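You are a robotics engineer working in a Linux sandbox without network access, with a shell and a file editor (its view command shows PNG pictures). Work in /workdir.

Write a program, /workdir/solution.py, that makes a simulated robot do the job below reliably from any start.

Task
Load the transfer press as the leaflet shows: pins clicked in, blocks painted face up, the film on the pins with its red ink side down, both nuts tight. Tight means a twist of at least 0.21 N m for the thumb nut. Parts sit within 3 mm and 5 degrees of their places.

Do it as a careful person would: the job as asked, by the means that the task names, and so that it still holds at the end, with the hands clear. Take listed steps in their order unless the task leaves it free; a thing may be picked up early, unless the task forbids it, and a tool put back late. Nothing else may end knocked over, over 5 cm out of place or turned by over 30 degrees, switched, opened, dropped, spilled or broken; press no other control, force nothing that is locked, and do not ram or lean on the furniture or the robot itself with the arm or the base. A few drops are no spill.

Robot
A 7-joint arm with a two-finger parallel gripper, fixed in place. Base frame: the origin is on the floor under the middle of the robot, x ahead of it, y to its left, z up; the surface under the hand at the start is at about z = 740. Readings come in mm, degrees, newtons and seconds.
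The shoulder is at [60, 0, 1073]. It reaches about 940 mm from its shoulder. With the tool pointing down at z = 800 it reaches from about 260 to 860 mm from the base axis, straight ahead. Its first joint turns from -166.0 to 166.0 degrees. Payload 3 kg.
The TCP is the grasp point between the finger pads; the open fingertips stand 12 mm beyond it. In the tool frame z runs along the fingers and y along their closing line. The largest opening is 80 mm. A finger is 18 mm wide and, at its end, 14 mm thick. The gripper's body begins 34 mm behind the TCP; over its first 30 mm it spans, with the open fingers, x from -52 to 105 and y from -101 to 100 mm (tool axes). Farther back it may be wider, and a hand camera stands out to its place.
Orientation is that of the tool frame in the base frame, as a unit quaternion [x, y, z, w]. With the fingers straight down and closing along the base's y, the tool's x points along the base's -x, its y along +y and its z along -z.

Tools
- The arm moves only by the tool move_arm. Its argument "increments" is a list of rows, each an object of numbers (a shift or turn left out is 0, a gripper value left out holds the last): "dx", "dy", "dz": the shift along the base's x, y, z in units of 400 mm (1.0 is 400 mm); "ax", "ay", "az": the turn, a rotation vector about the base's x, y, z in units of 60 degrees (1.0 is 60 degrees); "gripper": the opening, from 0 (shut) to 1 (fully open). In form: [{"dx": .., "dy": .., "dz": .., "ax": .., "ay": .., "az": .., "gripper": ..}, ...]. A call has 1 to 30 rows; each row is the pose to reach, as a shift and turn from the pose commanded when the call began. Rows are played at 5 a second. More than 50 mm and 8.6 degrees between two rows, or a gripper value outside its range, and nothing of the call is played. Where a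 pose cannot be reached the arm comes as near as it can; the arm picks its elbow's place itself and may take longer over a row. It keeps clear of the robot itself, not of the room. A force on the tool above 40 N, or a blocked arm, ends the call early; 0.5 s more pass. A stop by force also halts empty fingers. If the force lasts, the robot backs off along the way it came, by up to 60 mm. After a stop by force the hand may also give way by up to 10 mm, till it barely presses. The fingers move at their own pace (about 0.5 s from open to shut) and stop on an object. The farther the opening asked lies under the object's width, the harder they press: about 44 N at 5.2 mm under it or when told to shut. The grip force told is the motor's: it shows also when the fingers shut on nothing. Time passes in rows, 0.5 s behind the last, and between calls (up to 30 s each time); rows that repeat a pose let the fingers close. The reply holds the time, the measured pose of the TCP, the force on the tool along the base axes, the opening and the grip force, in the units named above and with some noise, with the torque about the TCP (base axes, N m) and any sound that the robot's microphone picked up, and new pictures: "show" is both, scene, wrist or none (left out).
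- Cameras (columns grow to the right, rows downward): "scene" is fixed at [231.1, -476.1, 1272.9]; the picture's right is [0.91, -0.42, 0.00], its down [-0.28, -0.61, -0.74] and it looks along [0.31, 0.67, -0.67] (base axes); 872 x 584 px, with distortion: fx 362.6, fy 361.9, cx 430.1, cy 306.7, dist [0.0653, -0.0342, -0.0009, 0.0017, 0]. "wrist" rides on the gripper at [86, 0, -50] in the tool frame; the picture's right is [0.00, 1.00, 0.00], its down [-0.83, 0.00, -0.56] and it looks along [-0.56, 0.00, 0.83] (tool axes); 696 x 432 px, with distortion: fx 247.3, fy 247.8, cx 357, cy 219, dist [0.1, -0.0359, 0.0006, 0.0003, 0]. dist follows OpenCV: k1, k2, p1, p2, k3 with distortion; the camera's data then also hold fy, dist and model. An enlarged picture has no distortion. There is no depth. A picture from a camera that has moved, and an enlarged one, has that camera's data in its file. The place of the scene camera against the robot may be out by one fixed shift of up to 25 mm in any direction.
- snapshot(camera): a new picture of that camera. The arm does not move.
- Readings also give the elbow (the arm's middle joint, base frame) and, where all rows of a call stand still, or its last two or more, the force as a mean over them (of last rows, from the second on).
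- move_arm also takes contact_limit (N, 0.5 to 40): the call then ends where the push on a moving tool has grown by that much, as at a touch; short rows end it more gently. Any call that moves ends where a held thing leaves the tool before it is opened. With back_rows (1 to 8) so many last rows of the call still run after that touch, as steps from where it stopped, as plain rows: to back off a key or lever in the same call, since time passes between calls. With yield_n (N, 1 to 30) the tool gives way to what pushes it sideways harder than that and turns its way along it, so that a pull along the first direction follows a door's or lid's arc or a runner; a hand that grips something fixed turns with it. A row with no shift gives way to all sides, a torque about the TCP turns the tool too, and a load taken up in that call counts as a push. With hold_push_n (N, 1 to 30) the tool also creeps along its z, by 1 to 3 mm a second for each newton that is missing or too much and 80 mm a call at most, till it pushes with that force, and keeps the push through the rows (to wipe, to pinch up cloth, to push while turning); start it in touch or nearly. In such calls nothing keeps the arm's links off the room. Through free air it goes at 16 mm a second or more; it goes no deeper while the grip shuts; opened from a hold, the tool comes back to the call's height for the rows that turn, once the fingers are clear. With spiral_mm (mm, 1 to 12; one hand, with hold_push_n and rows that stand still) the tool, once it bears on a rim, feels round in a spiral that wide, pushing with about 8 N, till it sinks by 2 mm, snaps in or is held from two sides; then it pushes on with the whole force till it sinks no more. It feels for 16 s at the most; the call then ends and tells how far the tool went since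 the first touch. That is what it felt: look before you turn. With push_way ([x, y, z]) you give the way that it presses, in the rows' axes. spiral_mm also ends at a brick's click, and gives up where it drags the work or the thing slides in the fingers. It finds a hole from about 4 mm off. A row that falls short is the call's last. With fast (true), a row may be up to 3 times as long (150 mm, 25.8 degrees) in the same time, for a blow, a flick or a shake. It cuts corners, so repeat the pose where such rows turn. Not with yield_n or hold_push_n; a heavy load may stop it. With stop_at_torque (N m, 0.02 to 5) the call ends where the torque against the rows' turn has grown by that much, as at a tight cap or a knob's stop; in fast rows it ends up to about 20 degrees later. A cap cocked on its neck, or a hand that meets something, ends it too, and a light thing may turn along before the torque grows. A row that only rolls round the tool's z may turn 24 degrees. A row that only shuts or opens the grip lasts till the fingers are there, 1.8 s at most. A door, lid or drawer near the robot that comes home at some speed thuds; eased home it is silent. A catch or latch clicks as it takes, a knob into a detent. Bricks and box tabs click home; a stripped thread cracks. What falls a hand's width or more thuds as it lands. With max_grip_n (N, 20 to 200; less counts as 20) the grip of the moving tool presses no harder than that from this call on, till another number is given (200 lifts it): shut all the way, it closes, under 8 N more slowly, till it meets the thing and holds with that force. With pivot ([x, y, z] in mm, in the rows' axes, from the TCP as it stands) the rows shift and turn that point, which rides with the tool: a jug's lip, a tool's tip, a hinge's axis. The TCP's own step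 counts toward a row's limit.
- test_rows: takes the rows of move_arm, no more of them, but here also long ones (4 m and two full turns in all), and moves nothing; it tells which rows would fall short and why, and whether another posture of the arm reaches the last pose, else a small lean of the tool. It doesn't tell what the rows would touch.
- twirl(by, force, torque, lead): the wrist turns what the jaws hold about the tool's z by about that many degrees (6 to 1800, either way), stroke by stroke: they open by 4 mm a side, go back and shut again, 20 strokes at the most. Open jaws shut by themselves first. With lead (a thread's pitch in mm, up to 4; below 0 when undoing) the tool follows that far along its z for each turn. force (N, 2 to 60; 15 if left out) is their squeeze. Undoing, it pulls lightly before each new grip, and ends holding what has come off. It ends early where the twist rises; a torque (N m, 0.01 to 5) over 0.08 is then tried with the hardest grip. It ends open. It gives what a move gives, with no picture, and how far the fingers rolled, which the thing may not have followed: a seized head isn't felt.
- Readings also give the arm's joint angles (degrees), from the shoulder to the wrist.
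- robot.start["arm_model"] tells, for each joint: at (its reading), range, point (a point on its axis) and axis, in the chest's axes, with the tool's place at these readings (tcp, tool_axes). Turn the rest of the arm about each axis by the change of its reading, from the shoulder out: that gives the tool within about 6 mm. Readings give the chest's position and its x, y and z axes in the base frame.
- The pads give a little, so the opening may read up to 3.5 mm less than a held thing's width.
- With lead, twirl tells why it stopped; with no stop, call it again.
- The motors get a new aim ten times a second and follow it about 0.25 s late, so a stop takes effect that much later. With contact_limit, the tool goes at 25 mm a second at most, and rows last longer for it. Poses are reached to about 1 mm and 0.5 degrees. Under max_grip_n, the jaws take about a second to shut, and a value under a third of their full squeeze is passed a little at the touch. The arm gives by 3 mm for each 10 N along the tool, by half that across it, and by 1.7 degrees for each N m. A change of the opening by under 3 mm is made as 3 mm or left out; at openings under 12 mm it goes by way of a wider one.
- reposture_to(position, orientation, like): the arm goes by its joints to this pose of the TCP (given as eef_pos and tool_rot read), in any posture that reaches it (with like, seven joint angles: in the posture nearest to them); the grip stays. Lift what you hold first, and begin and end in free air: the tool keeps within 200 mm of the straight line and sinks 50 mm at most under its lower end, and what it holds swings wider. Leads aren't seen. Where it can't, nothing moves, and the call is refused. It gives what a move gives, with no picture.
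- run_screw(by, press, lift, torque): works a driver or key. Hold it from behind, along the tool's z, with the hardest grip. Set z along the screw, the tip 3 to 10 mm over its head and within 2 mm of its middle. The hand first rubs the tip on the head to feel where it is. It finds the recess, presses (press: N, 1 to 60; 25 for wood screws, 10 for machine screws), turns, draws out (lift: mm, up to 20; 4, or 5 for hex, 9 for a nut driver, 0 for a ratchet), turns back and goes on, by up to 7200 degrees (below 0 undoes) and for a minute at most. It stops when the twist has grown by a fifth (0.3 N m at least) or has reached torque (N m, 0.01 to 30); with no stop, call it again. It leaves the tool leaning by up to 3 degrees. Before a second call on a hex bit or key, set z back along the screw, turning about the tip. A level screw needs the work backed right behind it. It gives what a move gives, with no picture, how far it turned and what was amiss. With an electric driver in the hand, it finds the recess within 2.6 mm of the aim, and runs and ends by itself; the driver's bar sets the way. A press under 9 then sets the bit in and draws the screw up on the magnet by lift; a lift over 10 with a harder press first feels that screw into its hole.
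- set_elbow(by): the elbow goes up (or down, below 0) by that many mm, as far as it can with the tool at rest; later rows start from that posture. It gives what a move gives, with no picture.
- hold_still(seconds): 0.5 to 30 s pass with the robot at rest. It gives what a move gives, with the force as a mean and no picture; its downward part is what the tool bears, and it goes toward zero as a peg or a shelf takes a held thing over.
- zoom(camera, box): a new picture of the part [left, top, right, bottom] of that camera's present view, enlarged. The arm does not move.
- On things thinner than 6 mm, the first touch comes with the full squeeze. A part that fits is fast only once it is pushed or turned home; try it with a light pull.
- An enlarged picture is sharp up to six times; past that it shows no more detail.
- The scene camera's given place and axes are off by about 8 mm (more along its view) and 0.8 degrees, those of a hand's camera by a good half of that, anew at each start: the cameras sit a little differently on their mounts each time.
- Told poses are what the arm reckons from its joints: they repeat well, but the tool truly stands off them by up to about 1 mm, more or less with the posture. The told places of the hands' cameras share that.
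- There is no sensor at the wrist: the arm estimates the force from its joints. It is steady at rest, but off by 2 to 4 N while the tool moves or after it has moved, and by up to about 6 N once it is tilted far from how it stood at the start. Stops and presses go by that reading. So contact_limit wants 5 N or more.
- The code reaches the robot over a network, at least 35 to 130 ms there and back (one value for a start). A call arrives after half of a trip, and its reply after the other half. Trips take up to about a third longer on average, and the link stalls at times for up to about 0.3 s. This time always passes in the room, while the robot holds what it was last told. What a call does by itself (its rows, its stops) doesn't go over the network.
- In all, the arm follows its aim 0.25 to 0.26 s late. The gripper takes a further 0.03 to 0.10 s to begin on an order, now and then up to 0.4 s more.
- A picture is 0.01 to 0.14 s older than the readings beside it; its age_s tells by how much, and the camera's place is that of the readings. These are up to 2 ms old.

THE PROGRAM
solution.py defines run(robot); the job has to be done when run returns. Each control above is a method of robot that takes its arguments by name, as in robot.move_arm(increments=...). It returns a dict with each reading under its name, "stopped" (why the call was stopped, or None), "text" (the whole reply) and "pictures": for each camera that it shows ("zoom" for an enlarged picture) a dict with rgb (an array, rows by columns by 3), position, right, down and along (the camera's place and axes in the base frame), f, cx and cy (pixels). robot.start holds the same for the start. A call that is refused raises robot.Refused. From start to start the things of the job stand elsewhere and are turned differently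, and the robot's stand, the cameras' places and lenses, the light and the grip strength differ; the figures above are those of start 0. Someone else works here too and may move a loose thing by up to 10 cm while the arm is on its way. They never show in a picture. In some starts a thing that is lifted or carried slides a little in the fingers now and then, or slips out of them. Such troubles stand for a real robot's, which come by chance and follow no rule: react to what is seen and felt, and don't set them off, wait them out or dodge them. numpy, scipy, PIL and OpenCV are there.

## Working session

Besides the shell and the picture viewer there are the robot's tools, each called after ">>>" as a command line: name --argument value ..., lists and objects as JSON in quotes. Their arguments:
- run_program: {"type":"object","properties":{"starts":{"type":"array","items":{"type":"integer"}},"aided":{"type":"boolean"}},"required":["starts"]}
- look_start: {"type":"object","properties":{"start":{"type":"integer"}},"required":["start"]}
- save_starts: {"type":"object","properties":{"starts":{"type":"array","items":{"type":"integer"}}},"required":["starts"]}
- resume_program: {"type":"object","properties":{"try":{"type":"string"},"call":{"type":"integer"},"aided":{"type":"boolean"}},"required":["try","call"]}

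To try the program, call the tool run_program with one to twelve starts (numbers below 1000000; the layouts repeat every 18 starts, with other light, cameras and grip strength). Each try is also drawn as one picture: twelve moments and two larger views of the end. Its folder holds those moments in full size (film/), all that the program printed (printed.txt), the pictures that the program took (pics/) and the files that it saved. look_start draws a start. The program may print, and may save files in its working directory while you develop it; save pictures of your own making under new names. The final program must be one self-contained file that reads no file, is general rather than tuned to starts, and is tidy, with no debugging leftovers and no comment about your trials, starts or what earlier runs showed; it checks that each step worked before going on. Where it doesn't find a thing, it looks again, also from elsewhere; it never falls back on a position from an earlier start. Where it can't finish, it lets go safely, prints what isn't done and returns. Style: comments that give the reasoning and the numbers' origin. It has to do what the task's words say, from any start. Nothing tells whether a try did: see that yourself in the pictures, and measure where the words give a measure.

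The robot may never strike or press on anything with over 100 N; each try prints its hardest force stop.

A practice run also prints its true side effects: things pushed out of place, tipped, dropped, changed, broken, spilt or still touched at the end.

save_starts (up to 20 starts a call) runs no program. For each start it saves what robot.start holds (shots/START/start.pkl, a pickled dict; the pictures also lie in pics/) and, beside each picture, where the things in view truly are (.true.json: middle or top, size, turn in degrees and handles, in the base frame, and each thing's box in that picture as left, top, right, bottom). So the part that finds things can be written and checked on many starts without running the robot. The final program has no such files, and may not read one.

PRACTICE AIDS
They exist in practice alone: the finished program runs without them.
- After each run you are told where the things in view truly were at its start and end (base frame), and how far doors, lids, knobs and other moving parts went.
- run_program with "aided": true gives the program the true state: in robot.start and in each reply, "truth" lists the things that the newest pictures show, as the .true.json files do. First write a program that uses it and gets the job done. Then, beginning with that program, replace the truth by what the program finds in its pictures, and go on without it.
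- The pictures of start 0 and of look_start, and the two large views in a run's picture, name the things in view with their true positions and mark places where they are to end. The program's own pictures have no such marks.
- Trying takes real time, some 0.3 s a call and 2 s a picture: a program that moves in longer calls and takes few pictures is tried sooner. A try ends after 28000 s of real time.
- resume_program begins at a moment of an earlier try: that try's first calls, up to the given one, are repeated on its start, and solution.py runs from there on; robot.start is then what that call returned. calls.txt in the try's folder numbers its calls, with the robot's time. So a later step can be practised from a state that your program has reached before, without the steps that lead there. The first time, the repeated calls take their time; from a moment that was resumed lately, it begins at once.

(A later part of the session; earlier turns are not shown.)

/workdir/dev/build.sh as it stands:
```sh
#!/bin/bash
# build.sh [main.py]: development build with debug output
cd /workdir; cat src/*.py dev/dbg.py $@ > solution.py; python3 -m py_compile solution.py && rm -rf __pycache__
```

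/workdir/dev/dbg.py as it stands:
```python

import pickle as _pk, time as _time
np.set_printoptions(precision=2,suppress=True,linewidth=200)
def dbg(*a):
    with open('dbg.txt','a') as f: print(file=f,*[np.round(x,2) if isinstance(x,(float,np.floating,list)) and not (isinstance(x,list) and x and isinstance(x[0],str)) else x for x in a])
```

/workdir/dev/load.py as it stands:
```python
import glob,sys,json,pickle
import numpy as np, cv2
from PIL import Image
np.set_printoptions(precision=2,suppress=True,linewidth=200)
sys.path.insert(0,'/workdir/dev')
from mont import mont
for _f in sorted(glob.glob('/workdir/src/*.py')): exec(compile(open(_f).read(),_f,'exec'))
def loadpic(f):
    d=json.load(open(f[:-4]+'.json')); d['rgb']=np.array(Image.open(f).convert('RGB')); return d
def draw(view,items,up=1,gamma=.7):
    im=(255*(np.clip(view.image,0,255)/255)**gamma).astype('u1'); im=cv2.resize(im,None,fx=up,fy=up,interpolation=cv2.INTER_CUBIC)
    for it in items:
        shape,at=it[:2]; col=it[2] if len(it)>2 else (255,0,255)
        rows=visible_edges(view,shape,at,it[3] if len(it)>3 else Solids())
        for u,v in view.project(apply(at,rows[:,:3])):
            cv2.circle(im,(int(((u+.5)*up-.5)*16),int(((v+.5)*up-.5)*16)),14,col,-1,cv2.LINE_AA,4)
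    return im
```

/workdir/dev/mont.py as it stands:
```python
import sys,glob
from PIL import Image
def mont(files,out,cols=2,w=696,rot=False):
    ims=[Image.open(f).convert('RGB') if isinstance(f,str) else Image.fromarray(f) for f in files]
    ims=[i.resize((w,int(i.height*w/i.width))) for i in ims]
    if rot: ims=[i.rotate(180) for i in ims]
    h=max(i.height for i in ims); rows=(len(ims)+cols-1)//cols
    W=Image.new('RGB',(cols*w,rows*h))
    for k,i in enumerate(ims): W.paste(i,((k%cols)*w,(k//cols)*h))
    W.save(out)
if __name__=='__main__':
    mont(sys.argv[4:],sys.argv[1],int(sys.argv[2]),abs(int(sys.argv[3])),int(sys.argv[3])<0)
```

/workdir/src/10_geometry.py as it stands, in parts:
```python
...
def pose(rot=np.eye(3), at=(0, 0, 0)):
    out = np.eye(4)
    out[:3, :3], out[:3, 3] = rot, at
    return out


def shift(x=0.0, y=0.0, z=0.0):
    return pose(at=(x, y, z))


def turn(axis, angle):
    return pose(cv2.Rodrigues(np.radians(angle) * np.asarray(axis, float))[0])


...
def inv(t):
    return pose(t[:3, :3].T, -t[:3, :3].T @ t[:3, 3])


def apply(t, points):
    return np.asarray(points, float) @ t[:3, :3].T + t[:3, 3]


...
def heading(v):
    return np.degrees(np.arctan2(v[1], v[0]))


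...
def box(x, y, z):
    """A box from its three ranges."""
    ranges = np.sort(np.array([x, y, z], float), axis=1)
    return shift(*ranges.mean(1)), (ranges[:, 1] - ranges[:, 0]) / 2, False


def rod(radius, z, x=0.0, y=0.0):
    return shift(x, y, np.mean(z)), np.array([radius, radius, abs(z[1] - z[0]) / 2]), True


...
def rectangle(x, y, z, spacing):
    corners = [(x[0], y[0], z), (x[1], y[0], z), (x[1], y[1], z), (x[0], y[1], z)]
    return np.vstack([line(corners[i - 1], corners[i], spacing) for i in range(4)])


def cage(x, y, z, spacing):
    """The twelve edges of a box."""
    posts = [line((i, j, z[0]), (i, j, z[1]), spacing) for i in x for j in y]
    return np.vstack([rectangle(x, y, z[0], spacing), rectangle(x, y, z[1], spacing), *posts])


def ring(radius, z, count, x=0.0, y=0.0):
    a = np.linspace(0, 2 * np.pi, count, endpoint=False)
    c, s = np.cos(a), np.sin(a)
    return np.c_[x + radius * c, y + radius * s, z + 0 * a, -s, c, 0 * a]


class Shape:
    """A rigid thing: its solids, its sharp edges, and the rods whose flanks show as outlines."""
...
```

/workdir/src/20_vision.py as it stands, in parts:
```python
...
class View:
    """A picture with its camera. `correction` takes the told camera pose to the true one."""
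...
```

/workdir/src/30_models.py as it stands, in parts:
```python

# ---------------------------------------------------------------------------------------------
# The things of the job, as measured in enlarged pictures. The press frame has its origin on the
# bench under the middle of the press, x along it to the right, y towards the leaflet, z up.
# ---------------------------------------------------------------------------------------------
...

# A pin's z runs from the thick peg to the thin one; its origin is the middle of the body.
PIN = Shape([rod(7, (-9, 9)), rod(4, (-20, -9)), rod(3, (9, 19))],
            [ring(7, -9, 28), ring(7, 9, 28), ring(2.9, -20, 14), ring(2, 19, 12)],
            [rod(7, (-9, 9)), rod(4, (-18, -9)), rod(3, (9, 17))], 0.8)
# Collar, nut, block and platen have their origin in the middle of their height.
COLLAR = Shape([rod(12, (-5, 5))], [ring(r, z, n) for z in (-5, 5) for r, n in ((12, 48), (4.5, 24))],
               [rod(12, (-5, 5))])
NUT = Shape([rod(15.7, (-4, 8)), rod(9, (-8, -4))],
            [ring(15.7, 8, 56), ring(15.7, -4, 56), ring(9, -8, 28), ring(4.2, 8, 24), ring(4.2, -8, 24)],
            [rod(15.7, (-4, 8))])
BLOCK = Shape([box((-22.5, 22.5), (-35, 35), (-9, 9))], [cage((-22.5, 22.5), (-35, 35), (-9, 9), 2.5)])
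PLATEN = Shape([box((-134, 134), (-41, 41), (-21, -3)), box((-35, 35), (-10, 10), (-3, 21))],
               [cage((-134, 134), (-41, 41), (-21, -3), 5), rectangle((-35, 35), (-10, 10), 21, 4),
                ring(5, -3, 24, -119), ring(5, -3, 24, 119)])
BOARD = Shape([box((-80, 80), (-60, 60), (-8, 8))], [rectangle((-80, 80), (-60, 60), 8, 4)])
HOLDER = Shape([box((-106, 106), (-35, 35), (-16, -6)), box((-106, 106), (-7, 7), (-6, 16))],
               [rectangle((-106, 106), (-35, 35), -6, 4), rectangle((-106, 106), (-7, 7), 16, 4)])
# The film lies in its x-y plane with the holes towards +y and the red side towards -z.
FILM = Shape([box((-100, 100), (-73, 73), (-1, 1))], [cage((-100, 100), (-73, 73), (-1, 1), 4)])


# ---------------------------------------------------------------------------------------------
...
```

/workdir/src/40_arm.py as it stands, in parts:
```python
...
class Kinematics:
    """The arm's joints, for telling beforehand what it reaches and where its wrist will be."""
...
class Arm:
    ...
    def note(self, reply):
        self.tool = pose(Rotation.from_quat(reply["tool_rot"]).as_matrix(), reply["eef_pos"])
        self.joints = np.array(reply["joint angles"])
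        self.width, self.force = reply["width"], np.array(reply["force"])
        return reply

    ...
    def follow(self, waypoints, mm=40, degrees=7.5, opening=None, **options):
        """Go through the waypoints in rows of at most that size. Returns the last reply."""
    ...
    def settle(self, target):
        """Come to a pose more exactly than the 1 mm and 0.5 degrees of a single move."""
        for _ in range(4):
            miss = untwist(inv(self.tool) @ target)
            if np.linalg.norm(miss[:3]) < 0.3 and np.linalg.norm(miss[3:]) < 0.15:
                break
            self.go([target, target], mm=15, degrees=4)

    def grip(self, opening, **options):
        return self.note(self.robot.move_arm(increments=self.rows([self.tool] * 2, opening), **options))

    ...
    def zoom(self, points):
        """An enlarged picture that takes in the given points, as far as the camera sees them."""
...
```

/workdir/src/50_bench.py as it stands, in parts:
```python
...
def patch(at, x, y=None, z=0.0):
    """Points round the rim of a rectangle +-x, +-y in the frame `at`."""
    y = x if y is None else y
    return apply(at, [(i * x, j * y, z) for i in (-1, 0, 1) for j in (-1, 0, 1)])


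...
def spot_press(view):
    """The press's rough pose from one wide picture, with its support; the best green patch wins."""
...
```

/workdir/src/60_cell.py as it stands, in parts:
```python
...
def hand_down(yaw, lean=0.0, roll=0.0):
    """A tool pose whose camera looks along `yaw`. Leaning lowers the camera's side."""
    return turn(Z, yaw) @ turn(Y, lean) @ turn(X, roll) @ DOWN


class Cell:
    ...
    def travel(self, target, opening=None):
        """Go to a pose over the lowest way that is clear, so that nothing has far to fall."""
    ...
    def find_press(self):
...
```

View /tmp/a.png

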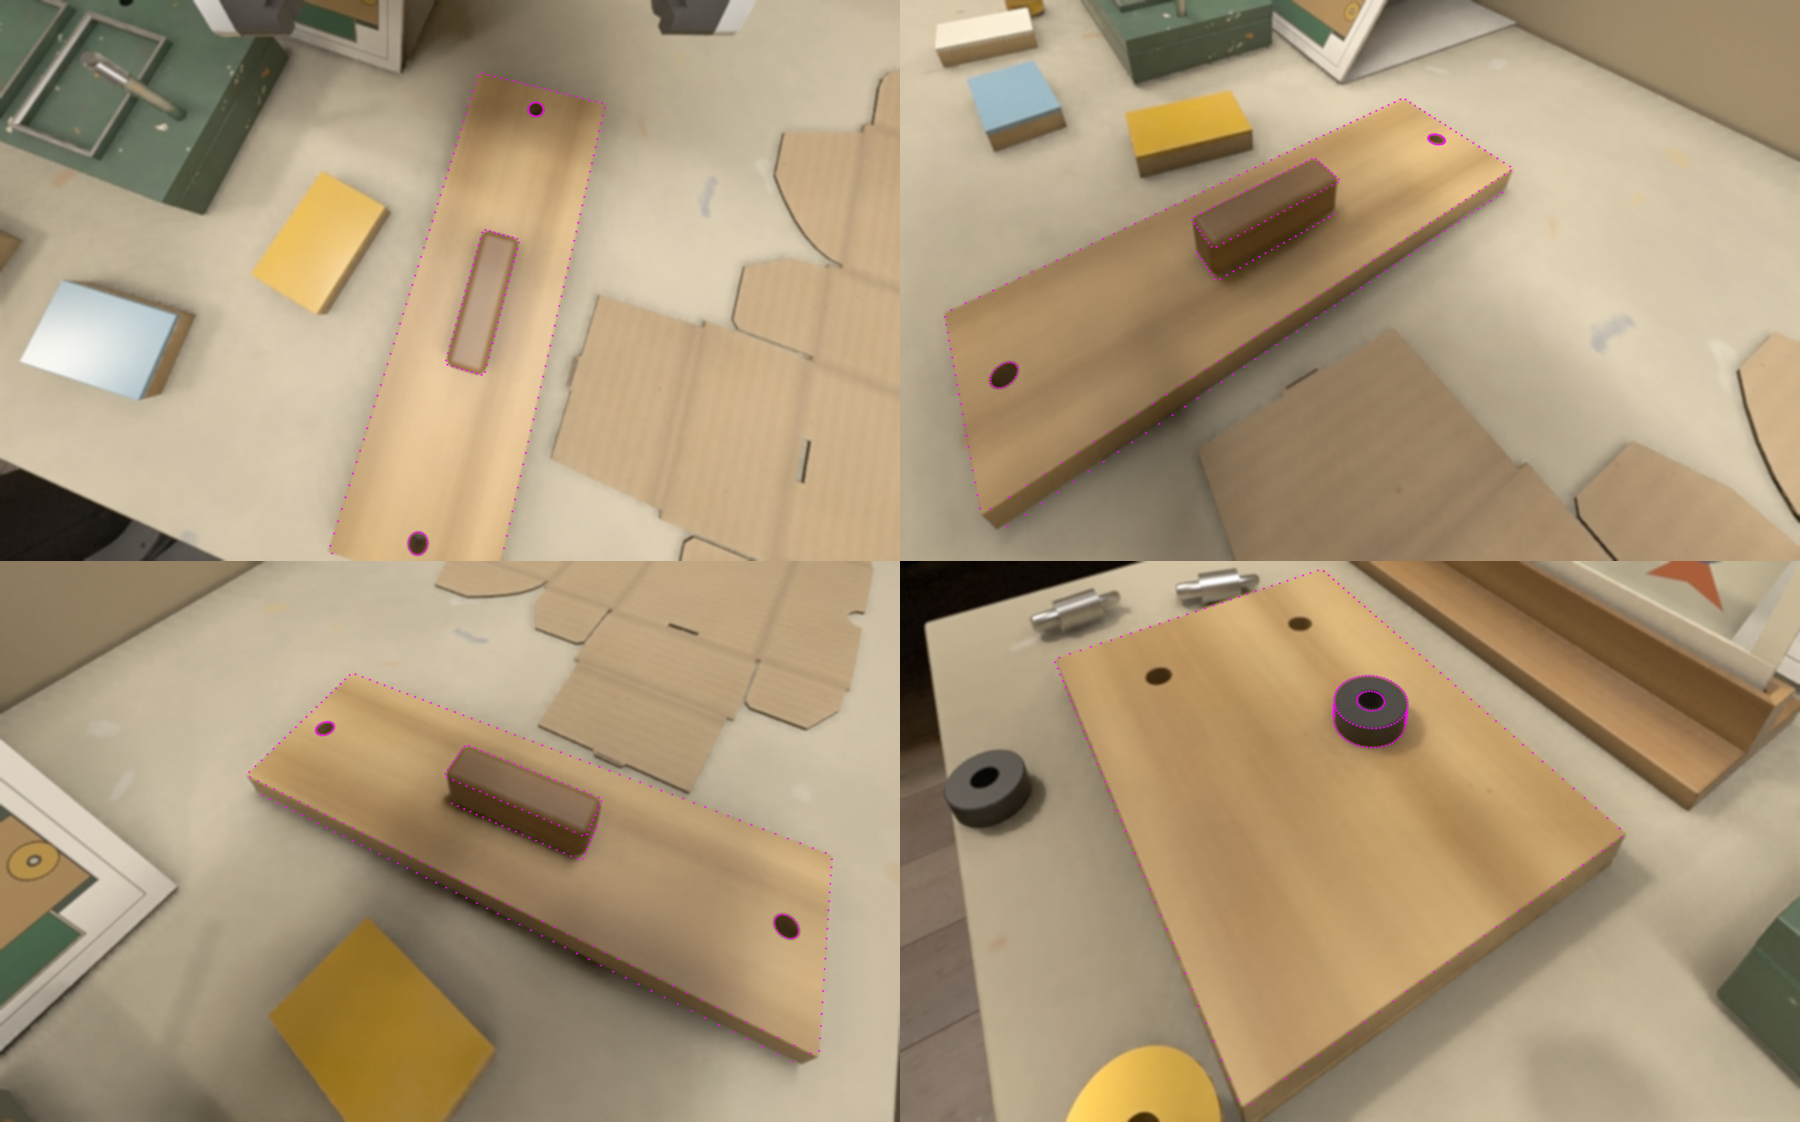

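View /tmp/b.png

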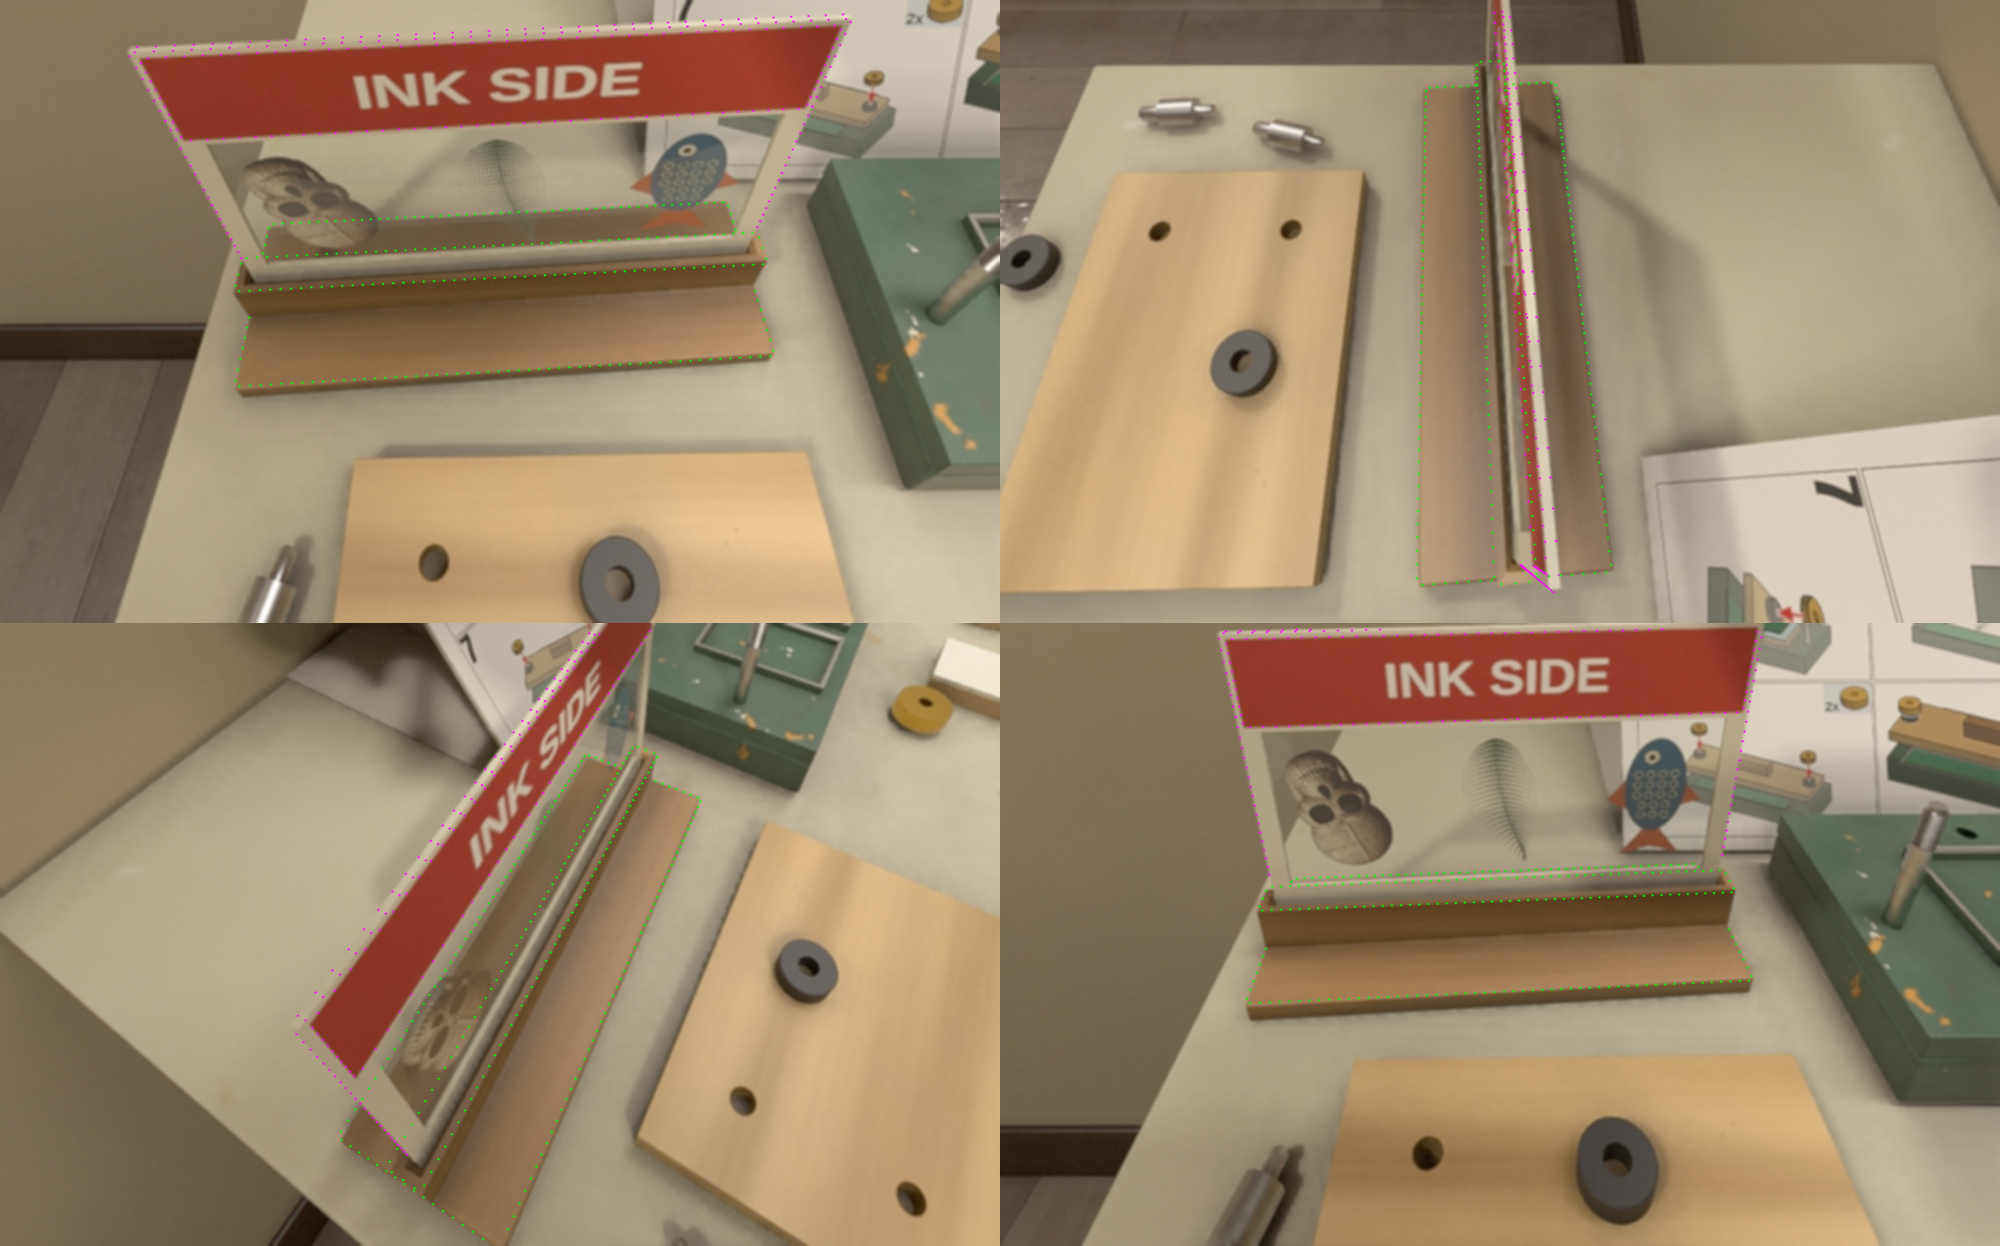

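```bash
cd /workdir && python3 - <<'E'
import re
s=open('src/30_models.py').read()
a=s.index("# A pin's z runs"); b=s.index("\n\n# ------",a)
s=s[:a]+'''# A pin's z runs from the thick peg to the thin one; its origin is the middle of the body.
PIN = Shape([rod(7, (-9, 9)), rod(4, (-18.7, -9)), rod(3, (9, 17.7)), rod(2.75, (-20, -9)), rod(1.8, (9, 19))],
            [ring(7, -9, 32), ring(7, 9, 32), ring(2.75, -20, 14), ring(1.8, 19, 10)],
            [rod(7, (-9, 9)), rod(4, (-18, -9)), rod(3, (9, 17))], 0.8)
# The others have their origin in the middle of their height. The nut's boss is towards -z.
COLLAR = Shape([rod(12, (-5, 5))], [ring(r, z, n) for z in (-4.8, 4.8) for r, n in ((11.9, 48), (4.5, 24))],
               [rod(12, (-4, 4))])
NUT = Shape([rod(15.6, (-3.2, 8)), rod(9, (-8, -3.2))],
            [ring(15.6, 8, 56), ring(15.6, -3.2, 56), ring(9, -8, 28), ring(4.25, 8, 24), ring(4.25, -8, 24)],
            [rod(16, (-2, 6))])
BLOCK = Shape([box((-22.4, 22.4), (-34.9, 34.9), (-9, 9))], [cage((-22.4, 22.4), (-34.9, 34.9), (-8.5, 9), 2.5)])
PLATEN = Shape([box((-134, 134), (-41, 41), (-21, -3.5)), box((-34.5, 34.5), (-10, 10), (-3.5, 21))],
               [rectangle((-134, 134), (-40.8, 40.8), -3.5, 5), cage((-34.5, 34.5), (-10, 10), (-3.5, 19), 3),
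                ring(4.7, -3.5, 24, -119), ring(4.7, -3.5, 24, 119)])
BOARD = Shape([box((-80, 80), (-60, 60), (-8, 8))], [rectangle((-80, 80), (-60, 60), 8, 4)])
HOLDER = Shape([box((-106, 106), (-35, 35), (-16, -6)), box((-106, 106), (-7, 7), (-6, 16))],
               [rectangle((-106, 106), (-35, 35), -6, 4), rectangle((-106, 106), (-7, 7), 16, 4)])
# The film lies in its x-y plane with the holes towards +y and the red side towards -z.
FILM = Shape([box((-100.3, 100.3), (-73, 73), (-1, 1))],
             [cage((-100.3, 100.3), (-73, 73), (-1, 1), 6), rectangle((-98, 98), (-70.6, -35), -1, 3)])
'''+s[b:]
open('src/30_models.py','w').write(s)
s=open('src/60_cell.py').read()
s=s.replace("Leaning lowers the camera's side.","Leaning raises the camera's side.")
open('src/60_cell.py','w').write(s)
E
cat > dev/main_exp.py <<'E'
def show(c,tag,r):
    dbg(tag,'tcp',apply(inv(c.press),c.arm.tool[:3,3]),'F',r['force'],'T',r['ft_torque'],'w',r['width'],'g',r['grasp_force'],'stop',r['stopped'],'|',r['text'][:0])
def run(robot):
    c=Cell(robot); c.find_press(); a=c.arm; P=c.press
    r=a.grip(0); dbg(r['text']); dbg([k for k in r])
    for lean in (0,-28,45):
        R=hand_down(c.facing+(0 if lean<=0 else 130),lean)
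        at=lambda z: pose(R[:3,:3],apply(P,(116,-42,z)))
        c.travel(at(80)); a.settle(at(62)); show(c,'above',a.note(robot.hold_still(seconds=.5)))
        r=a.follow([at(44)],mm=1.0,contact_limit=6); show(c,f'touch {lean}',r); dbg(r['text'])
        show(c,'rest',a.note(robot.hold_still(seconds=1)))
        a.zoom(patch(a.tool,25))
        for k in range(3):
            r=a.follow([shift(z=-1.5)@a.tool]+[shift(z=-1.5)@a.tool]*3); show(c,'push',r)
        r=a.follow([at(80)]*3); show(c,'up',r)
    _pk.dump(dict(press=c.press,corr=c.arm.correction),open('log.pkl','wb'))
E
dev/build.sh dev/main_exp.py
```

```text
(no output)
```

>>> run_program --starts '[0]'

```text
start 0: the program crashed; ended at 66 s after 43 calls; force stops 0; side effects: none; picture: runs/010_start0/film.png
truly, at the start (base frame, mm): white painting block middle [476.0, 147.0, 749.0], turned -49.0 degrees; yellow painting block middle [686.0, 73.0, 749.0], turned 126.0 degrees; blue painting block middle [560.0, 72.0, 749.0], turned -131.0 degrees; pressure collar middle [337.0, 309.0, 761.0], turned 133.0 degrees; pressure collar middle [221.0, 318.0, 745.0], turned -65.0 degrees; mounted film middle [384.0, 467.0, 823.0], turned -42.0 degrees; press platen middle [757.0, 2.0, 761.0], turned 50.0 degrees; register pin middle [251.0, 442.0, 747.0], turned -149.0 degrees; thumb nut middle [312.0, 248.0, 748.0], turned -166.0 degrees; register pin middle [198.0, 409.0, 747.0], turned -131.0 degrees; thumb nut middle [467.0, 207.0, 748.0], turned -62.0 degrees; fittings board middle [314.0, 356.0, 748.0], turned -44.0 degrees; film holder middle [383.0, 465.0, 756.0], turned -42.0 degrees; transfer press middle [569.0, 257.0, 789.0], turned -45.0 degrees; leaflet middle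 [687.0, 376.0, 873.0], turned -45.0 degrees
truly, at the end (base frame, mm): white painting block middle [476.0, 147.0, 749.0], turned -49.0 degrees; yellow painting block middle [686.0, 73.0, 749.0], turned 126.0 degrees; blue painting block middle [560.0, 72.0, 749.0], turned -131.0 degrees; pressure collar middle [337.0, 309.0, 761.0], turned 133.0 degrees; pressure collar middle [221.0, 318.0, 745.0], turned -65.0 degrees; mounted film middle [384.0, 467.0, 823.0], turned -42.0 degrees; press platen middle [757.0, 2.0, 761.0], turned 50.0 degrees; register pin middle [251.0, 442.0, 747.0], turned -149.0 degrees; thumb nut middle [312.0, 248.0, 748.0], turned -166.0 degrees; register pin middle [198.0, 409.0, 747.0], turned -131.0 degrees; thumb nut middle [467.0, 207.0, 748.0], turned -62.0 degrees; transfer press middle [569.0, 257.0, 789.0], turned -45.0 degrees; leaflet middle [687.0, 376.0, 873.0], turned -45.0 degrees; brown mailer left inner wall middle [807.0, -75.0, 741.0], turned to -0.0 degrees (shut 90.0, open 0.0); brown mailer left wall top middle [829.0, -97.0, 741.0], turned to -0.0 degrees (shut 90.0, open 0.0); brown mailer left outer wall middle [852.0, -120.0, 741.0], turned to -0.0 degrees (shut 90.0, open 0.0)
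truly, parts that move: brown mailer left inner wall turns from 90 (shut) to 0 (open) degrees: -0 at the start, -0 to -0 on the way, -0 at the end; brown mailer left wall top turns from 90 (shut) to 0 (open) degrees: -0 at the start, -0 to -0 on the way, -0 at the end; brown mailer left outer wall turns from 90 (shut) to 0 (open) degrees: -0 at the start, -0 to -0 on the way, -0 at the end
Traceback (most recent call last):
  File "solution.py", line 896, in run
    c.travel(at(80)); a.settle(at(62)); show(c,'above',a.note(robot.hold_still(seconds=.5)))
    ~~~~~~~~^^^^^^^^
  File "solution.py", line 785, in travel
    raise Trouble("a pose is out of reach")
<run_path>.Trouble: a pose is out of reach
```

```bash
cd /workdir && cat $(ls -d runs/* | tail -1)/dbg.txt
```

```text
calibrated [568.89 257.28 740.45  -0.02  -0.04 -44.72] [-3.11 -2.82  2.   -0.03  0.09 -0.19] [0.79 0.81 0.9  0.8  0.89]
  per view [ 0.07  0.01 -0.12  0.04 -0.07  0.   -0.08 -0.01  0.04 -0.01  0.02  0.14 -0.11 -0.02  0.15]
clock: 26.0
eef_pos: [562.7, 198.1, 988.4]
tool_rot: [0.724, 0.667, 0.129, -0.12]
force: [-0.8, -0.7, -1.5]
mean force: [-0.79, -0.68, -1.48]
ft_torque: [0.1, 0.03, -0.08]
width: 0.0
grasp_force: 34.1
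joint angles: [17.3, 2.1, 0.5, 131.3, 28.5, 42.3, 91.8]
elbow: [150.0, 29.1, 1386.1]
joints allow a turn about the tool's z of: [20.0, -300.0]
chest position: [-0.0, 0.1, 1072.9]
chest axes: [[1.0, 0.0, 0.0], [0.0, 1.0, 0.0], [0.0, 0.0, 1.0]]
['stopped', 'text', 'clock', 'eef_pos', 'tool_rot', 'force', 'mean force', 'ft_torque', 'width', 'grasp_force', 'joint angles', 'elbow', "joints allow a turn about the tool's z of", 'chest position', 'chest axes', 'pictures']
above tcp [116.29 -41.78  62.06] F [-1.9 -0.7 -0.5] T [ 0.   -0.25 -0.04] w 0.0 g 34.4 stop None | 
touch 0 tcp [116.57 -41.35  52.96] F [-2.2  0.1  0.7] T [-0.17 -0.2   0.  ] w 0.0 g 33.7 stop stopped in row 14: the force on the tool changed by as much as was asked; the commanded pose now lies on the row's line, as far along as the tool got | 
clock: 40.9
eef_pos: [622.6, 145.9, 793.5]
tool_rot: [-0.383, 0.924, 0.0, 0.002]
force: [-2.2, 0.1, 0.7]
ft_torque: [-0.17, -0.2, 0.0]
width: 0.0
grasp_force: 33.7
joint angles: [9.8, 31.9, 4.4, 119.6, -4.7, 28.5, -27.3]
elbow: [291.9, 47.1, 1297.9]
joints allow a turn about the tool's z of: [190.0, -210.0]
chest position: [-0.0, 0.1, 1072.9]
chest axes: [[1.0, 0.0, 0.0], [0.0, 1.0, 0.0], [0.0, 0.0, 1.0]]
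stopped in row 14: the force on the tool changed by as much as was asked; the commanded pose now lies on the row's line, as far along as the tool got
rest tcp [116.57 -41.35  52.96] F [-1.7  0.   0.3] T [-0.16 -0.15 -0.01] w 0.0 g 34.4 stop None | 
push tcp [116.64 -41.14  52.96] F [-1.4  0.4  2.3] T [-0.14 -0.16  0.01] w 0.0 g 33.8 stop None | 
push tcp [116.79 -41.    52.76] F [-1.3  1.6  5.9] T [-0.11 -0.23  0.01] w 0.0 g 33.7 stop None | 
push tcp [116.86 -40.93  52.75] F [-0.7 -0.5  8. ] T [ 0.04 -0.28 -0.05] w 0.0 g 33.8 stop None | 
up tcp [115.66 -42.84  75.26] F [-0.3 -0.1 -1.5] T [-0.19 -0.02  0.02] w 0.0 g 34.3 stop None | 
above tcp [116.16 -41.35  62.56] F [-0.5  1.1 -0.1] T [-0.11  0.01 -0.11] w 0.0 g 33.6 stop None | 
touch -28 tcp [115.72 -41.77  54.66] F [-0.6  1.4  0.1] T [-0.3   0.12 -0.14] w 0.0 g 34.0 stop stopped in row 11: the force on the tool changed by as much as was asked; the commanded pose now lies on the row's line, as far along as the tool got | 
clock: 58.8
eef_pos: [621.7, 146.2, 795.2]
tool_rot: [-0.373, 0.896, 0.092, 0.224]
force: [-0.6, 1.4, 0.1]
ft_torque: [-0.3, 0.12, -0.14]
width: 0.0
grasp_force: 34.0
joint angles: [-20.1, 37.3, 34.3, 132.0, 19.0, -6.6, -60.0]
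elbow: [306.8, -41.1, 1283.1]
joints allow a turn about the tool's z of: [230.0, -230.0]
chest position: [-0.0, 0.1, 1072.9]
chest axes: [[1.0, 0.0, 0.0], [0.0, 1.0, 0.0], [0.0, 0.0, 1.0]]
stopped in row 11: the force on the tool changed by as much as was asked; the commanded pose now lies on the row's line, as far along as the tool got
rest tcp [115.79 -41.7   54.66] F [-0.7  1.4  0.1] T [-0.31  0.12 -0.16] w 0.0 g 34.1 stop None | 
push tcp [115.79 -41.7   54.66] F [-1.6  1.7  4.9] T [-0.31  0.16 -0.14] w 0.0 g 34.2 stop None | 
push tcp [115.79 -41.7   54.66] F [-2.2  1.7  7.3] T [-0.32  0.16 -0.15] w 0.0 g 33.8 stop None | 
push tcp [115.79 -41.7   54.66] F [-2.9  1.6  9.6] T [-0.3   0.17 -0.15] w 0.0 g 34.1 stop None | 
up tcp [115.81 -42.69  75.16] F [-0.5  0.5 -1.9] T [-0.04  0.06 -0.13] w 0.0 g 33.6 stop None | 
```

```bash
cd /workdir && cat > dev/layouts.py <<'E'
def truth(s):
    T={}
    for f in glob.glob(f'/workdir/shots/{s}/pics/*.true.json'):
        for t in json.load(open(f))['things']:
            L=T.setdefault(t['name'],[])
            if not any(np.allclose(t['centre'],u['centre']) for u in L): L.append(t)
    return T
def press_of(s):
    T=truth(s)
    if 'transfer press' in T: t=T['transfer press'][0]; return shift(*t['centre'][:2],740)@turn(Z,t['yaw'])
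    t=T['leaflet'][0]; return shift(*t['centre'][:2],740)@turn(Z,t['yaw'])@shift(0,-168,0)
def start_of(s): return pickle.load(open(f'/workdir/shots/{s}/start.pkl','rb'))
E
cat > /tmp/k.py <<'E'
exec(open('dev/load.py').read()); exec(open('dev/layouts.py').read())
K=Kinematics(start_of(0)); print(K.range.T); print(K.at); print(K.points); print(K.axes)
for s in range(18):
    P=press_of(s); K=Kinematics(start_of(s)); print(s,P[:2,3],round(heading(P[:3,0])),'shoulder in press frame',apply(inv(P),K.points[0]).round(), K.points[0].round())
E
python3 /tmp/k.py
```

```text
[[-164.  -99. -164.    6. -164.  -33. -209.]
 [ 164.   99.  164.  174.  164.  179.  119.]]
[ 45.7   -9.75   0.11 140.9    0.02  48.82  45.78]
[[  60.     0.1 1072.9]
 [  60.     0.1 1072.9]
 [  22.6  -38.2 1384.3]
 [  79.3   20.1 1398.3]
 [ 318.7  266.3 1207.8]
 [ 318.7  266.3 1207.8]
 [ 380.1  329.4 1100.8]]
[[ 0.    0.    1.  ]
 [-0.72  0.7   0.  ]
 [-0.12 -0.12  0.99]
 [-0.72  0.7  -0.  ]
 [ 0.53  0.54 -0.66]
 [-0.72  0.7   0.  ]
 [ 0.    0.   -1.  ]]
0 [569. 257.] -45 shoulder in press frame [-178. -542.  333.] [  60.    0. 1073.]
1 [320. 584.] 0 shoulder in press frame [-260. -584.  333.] [  60.    0. 1073.]Traceback (most recent call last):
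  File "/tmp/k.py", line 4, in <module>
    P=press_of(s); K=Kinematics(start_of(s)); print(s,P[:2,3],round(heading(P[:3,0])),'shoulder in press frame',apply(inv(P),K.points[0]).round(), K.points[0].round())
  File "<string>", line 11, in press_of
KeyError: 'leaflet'
```

```bash
cd /workdir && cat > /tmp/k.py <<'E'
exec(open('dev/load.py').read()); exec(open('dev/layouts.py').read())
out={}
for s in range(18):
    try: P=press_of(s)
    except KeyError:
        st=start_of(s); P,sc=max(spot_press(View(st['pictures']['wrist'])),spot_press(View(st['pictures']['scene'])),key=lambda f:f[1]-0*f[1]); 
        P=shift(*P[:2,3],740)@turn(Z,45*round(heading(P[:3,0])/45))
    out[s]=P; K=Kinematics(start_of(s)); print(s,P[:2,3].round(),round(heading(P[:3,0])),'shoulder in press frame',apply(inv(P),K.points[0]).round())
    T=truth(s)
    for n in ('register pin','pressure collar','thumb nut','press platen'):
        print('    ',n,[(*apply(inv(P),t['centre']).round().astype(int).tolist(),int(t['yaw']-heading(P[:3,0])),t['tilt']) for t in T.get(n,[])],end='')
    print()
pickle.dump(out,open('dev/presses.pkl','wb'))
E
python3 /tmp/k.py
```

```text
0 [569. 257.] -45 shoulder in press frame [-178. -542.  333.]
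     register pin [(-356, -94, 7, -104, 90), (-370, -155, 7, -86, 90)]     pressure collar [(-201, -127, 21, 178, 0), (-289, -203, 5, -20, 0)]     thumb nut [(-175, -188, 8, -121, 0), (-37, -107, 8, -17, 0)]     press platen [(313, -47, 21, 95, 0)]
1 [320. 584.] 0 shoulder in press frame [-260. -584.  333.]
     register pin [(-368, -166, 7, 15, 90), (-383, -95, 7, -124, 90)]     pressure collar [(-304, -121, 21, -140, 0), (-258, -146, 21, 163, 0)]     thumb nut [(-148, -101, 8, -68, 0), (-26, -158, 8, 154, 0)]     press platen [(302, 81, 21, 74, 0)]
2 [683. 229.] -45 shoulder in press frame [-279. -603.  333.]
     register pin [(-135, -105, 7, 93, 90), (-139, -184, 7, 165, 90)]     pressure collar [(-7, -192, 12, 154, 90), (-293, -150, 21, -34, 0)]     thumb nut [(-390, -186, 8, -84, 0), (-294, 83, 8, -77, 0)]     press platen [(285, 49, 21, 87, 0)]
3 [604. 222.] -45 shoulder in press frame [-228. -542.  333.]
     register pin [(-258, -185, 7, 156, 90), (-153, -104, 7, -111, 90)]     pressure collar [(-278, -37, 5, 199, 180), (-386, -109, 5, 9, 0)]     thumb nut [(-139, -171, 8, 193, 0), (6, -161, 12, -58, 40)]     press platen [(309, 73, 21, 82, 0)]
4 [713. 259.] -45 shoulder in press frame [-279. -645.  333.]
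     register pin [(-377, -139, 7, 208, 90), (-287, 146, 7, 213, 90)]     pressure collar [(-224, -89, 21, -76, 0), (-142, -120, 5, 49, 0)]     thumb nut [(-369, -59, 8, 110, 0), (-123, -187, 8, -34, 0)]     press platen [(300, -6, 21, 75, 0)]
5 [605. 215.] -45 shoulder in press frame [-234. -538.  333.]
     register pin [(-374, -156, 7, 117, 90), (-131, -125, 7, 98, 90)]     pressure collar [(-254, -65, 21, 192, 0), (-314, -74, 21, -46, 0)]     thumb nut [(90, -103, 8, 153, 0), (-390, -90, 8, 147, 0)]     press platen [(293, 18, 21, -96, 0)]
6 [675. 293.] -45 shoulder in press frame [-228. -642.  333.]
     register pin [(-284, 133, 7, -71, 90), (-375, -202, 7, 13, 90)]     pressure collar [(-280, -202, 5, 67, 0), (-197, -67, 21, 135, 0)]     thumb nut [(-328, -79, 24, 191, 0), (11, -173, 12, 38, 38)]     press platen [(309, -32, 21, 71, 0)]
7 [563. 468.] -45 shoulder in press frame [ -25. -687.  333.]
     register pin [(-5, -120, 7, 50, 90)]     pressure collar [(-248, 118, 5, 82, 0), (-265, -132, 21, 87, 0)]     thumb nut [(73, -99, 8, -111, 0), (-370, -183, 8, -4, 0)]     press platen [(288, 39, 21, 87, 0)]
8 [307. 539.] 0 shoulder in press frame [-247. -539.  333.]
     register pin [(-117, -90, 7, -44, 90), (-256, -215, 7, 31, 90)]     pressure collar [(-351, -96, 5, -71, 0), (-126, -136, 5, 87, 0)]     thumb nut [(-248, -162, 24, -74, 0), (-37, -188, 8, -144, 0)]     press platen [(319, 98, 21, 78, 0)]
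9 [427. 470.] -45 shoulder in press frame [  73. -592.  333.]
     register pin [(-312, -185, 7, -15, 90), (-369, -127, 7, 132, 90)]     pressure collar [(-156, -172, 12, -86, 90), (-264, -194, 5, -55, 0)]     thumb nut [(-308, 88, 8, 43, 0), (-98, -178, 8, -130, 0)]     press platen [(302, -21, 21, 80, 0)]
10 [604. 293.] -45 shoulder in press frame [-178. -592.  333.]
     register pin [(29, -194, 7, 120, 90), (-91, -199, 7, 19, 90)]     pressure collar [(-349, -69, 5, 214, 0), (-303, 99, 5, 167, 0)]     thumb nut [(-229, -182, 12, 70, 35), (62, -116, 8, -126, 0)]     press platen [(310, -25, 21, 88, 0)]
11 [568. 187.] -45 shoulder in press frame [-227. -492.  333.]
     register pin [(8, -153, 7, 166, 90), (-148, -94, 7, 195, 90)]     pressure collar [(-84, -90, 5, 77, 0), (-124, -185, 5, 96, 0)]     thumb nut [(-363, -103, 8, 160, 0), (131, -162, 8, -111, 0)]     press platen [(298, -72, 21, -88, 0)]
12 [545. 188.] -45 shoulder in press frame [-210. -476.  333.]
     register pin [(-250, 202, 7, 57, 90), (-309, 128, 7, -134, 90)]     pressure collar [(-233, -179, 5, 9, 0), (-230, -84, 21, -111, 0)]     thumb nut [(-21, -190, 8, 70, 0), (-326, -108, 12, 176, 36)]     press platen [(323, 49, 21, 87, 0)]
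13 [335. 652.] 0 shoulder in press frame [-275. -652.  333.]
     register pin [(-282, -203, 7, 0, 90), (-377, -159, 7, 79, 90)]     pressure collar [(-149, -134, 5, -99, 0), (-248, -215, 5, 91, 0)]     thumb nut [(-309, 89, 8, -111, 0), (-137, -183, 8, 72, 0)]     press platen [(308, -21, 21, 82, 0)]
14 [320. 733.] 0 shoulder in press frame [-260. -733.  333.]
     register pin [(-388, -67, 7, 101, 90), (-235, -198, 7, 135, 90)]     pressure collar [(-120, -93, 5, 145, 0), (-190, -176, 5, -30, 0)]     thumb nut [(-21, -150, 8, -72, 0), (-281, -69, 24, -118, 0)]     press platen [(296, -51, 21, 77, 0)]
15 [552. 351.] -45 shoulder in press frame [ -99. -596.  333.]
     register pin [(-31, -85, 7, 0, 90), (-106, -179, 7, -63, 90)]     pressure collar [(71, -125, 5, 72, 0), (-260, -163, 21, 142, 0)]     thumb nut [(-316, -166, 24, -78, 0), (76, -197, 8, 156, 0)]     press platen [(335, 29, 21, 80, 0)]
16 [427. 470.] -45 shoulder in press frame [  73. -592.  333.]
     register pin [(-316, -202, 7, 203, 90), (-118, -146, 7, 73, 90)]     pressure collar [(-287, -123, 21, -122, 0), (-253, -199, 5, 135, 0)]     thumb nut [(-372, -79, 8, 1, 0), (-158, -138, 12, -81, 35)]     press platen [(313, 24, 21, 74, 0)]
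17 [533. 222.] -45 shoulder in press frame [-177. -491.  333.]
     register pin [(-282, 104, 7, 202, 90), (-154, -99, 7, 51, 90)]     pressure collar [(-28, -119, 5, 133, 0), (-139, -148, 5, -65, 0)]     thumb nut [(-205, -107, 24, -52, 0), (-348, -69, 15, -93, 90)]     press platen [(286, 80, 21, 97, 0)]
```

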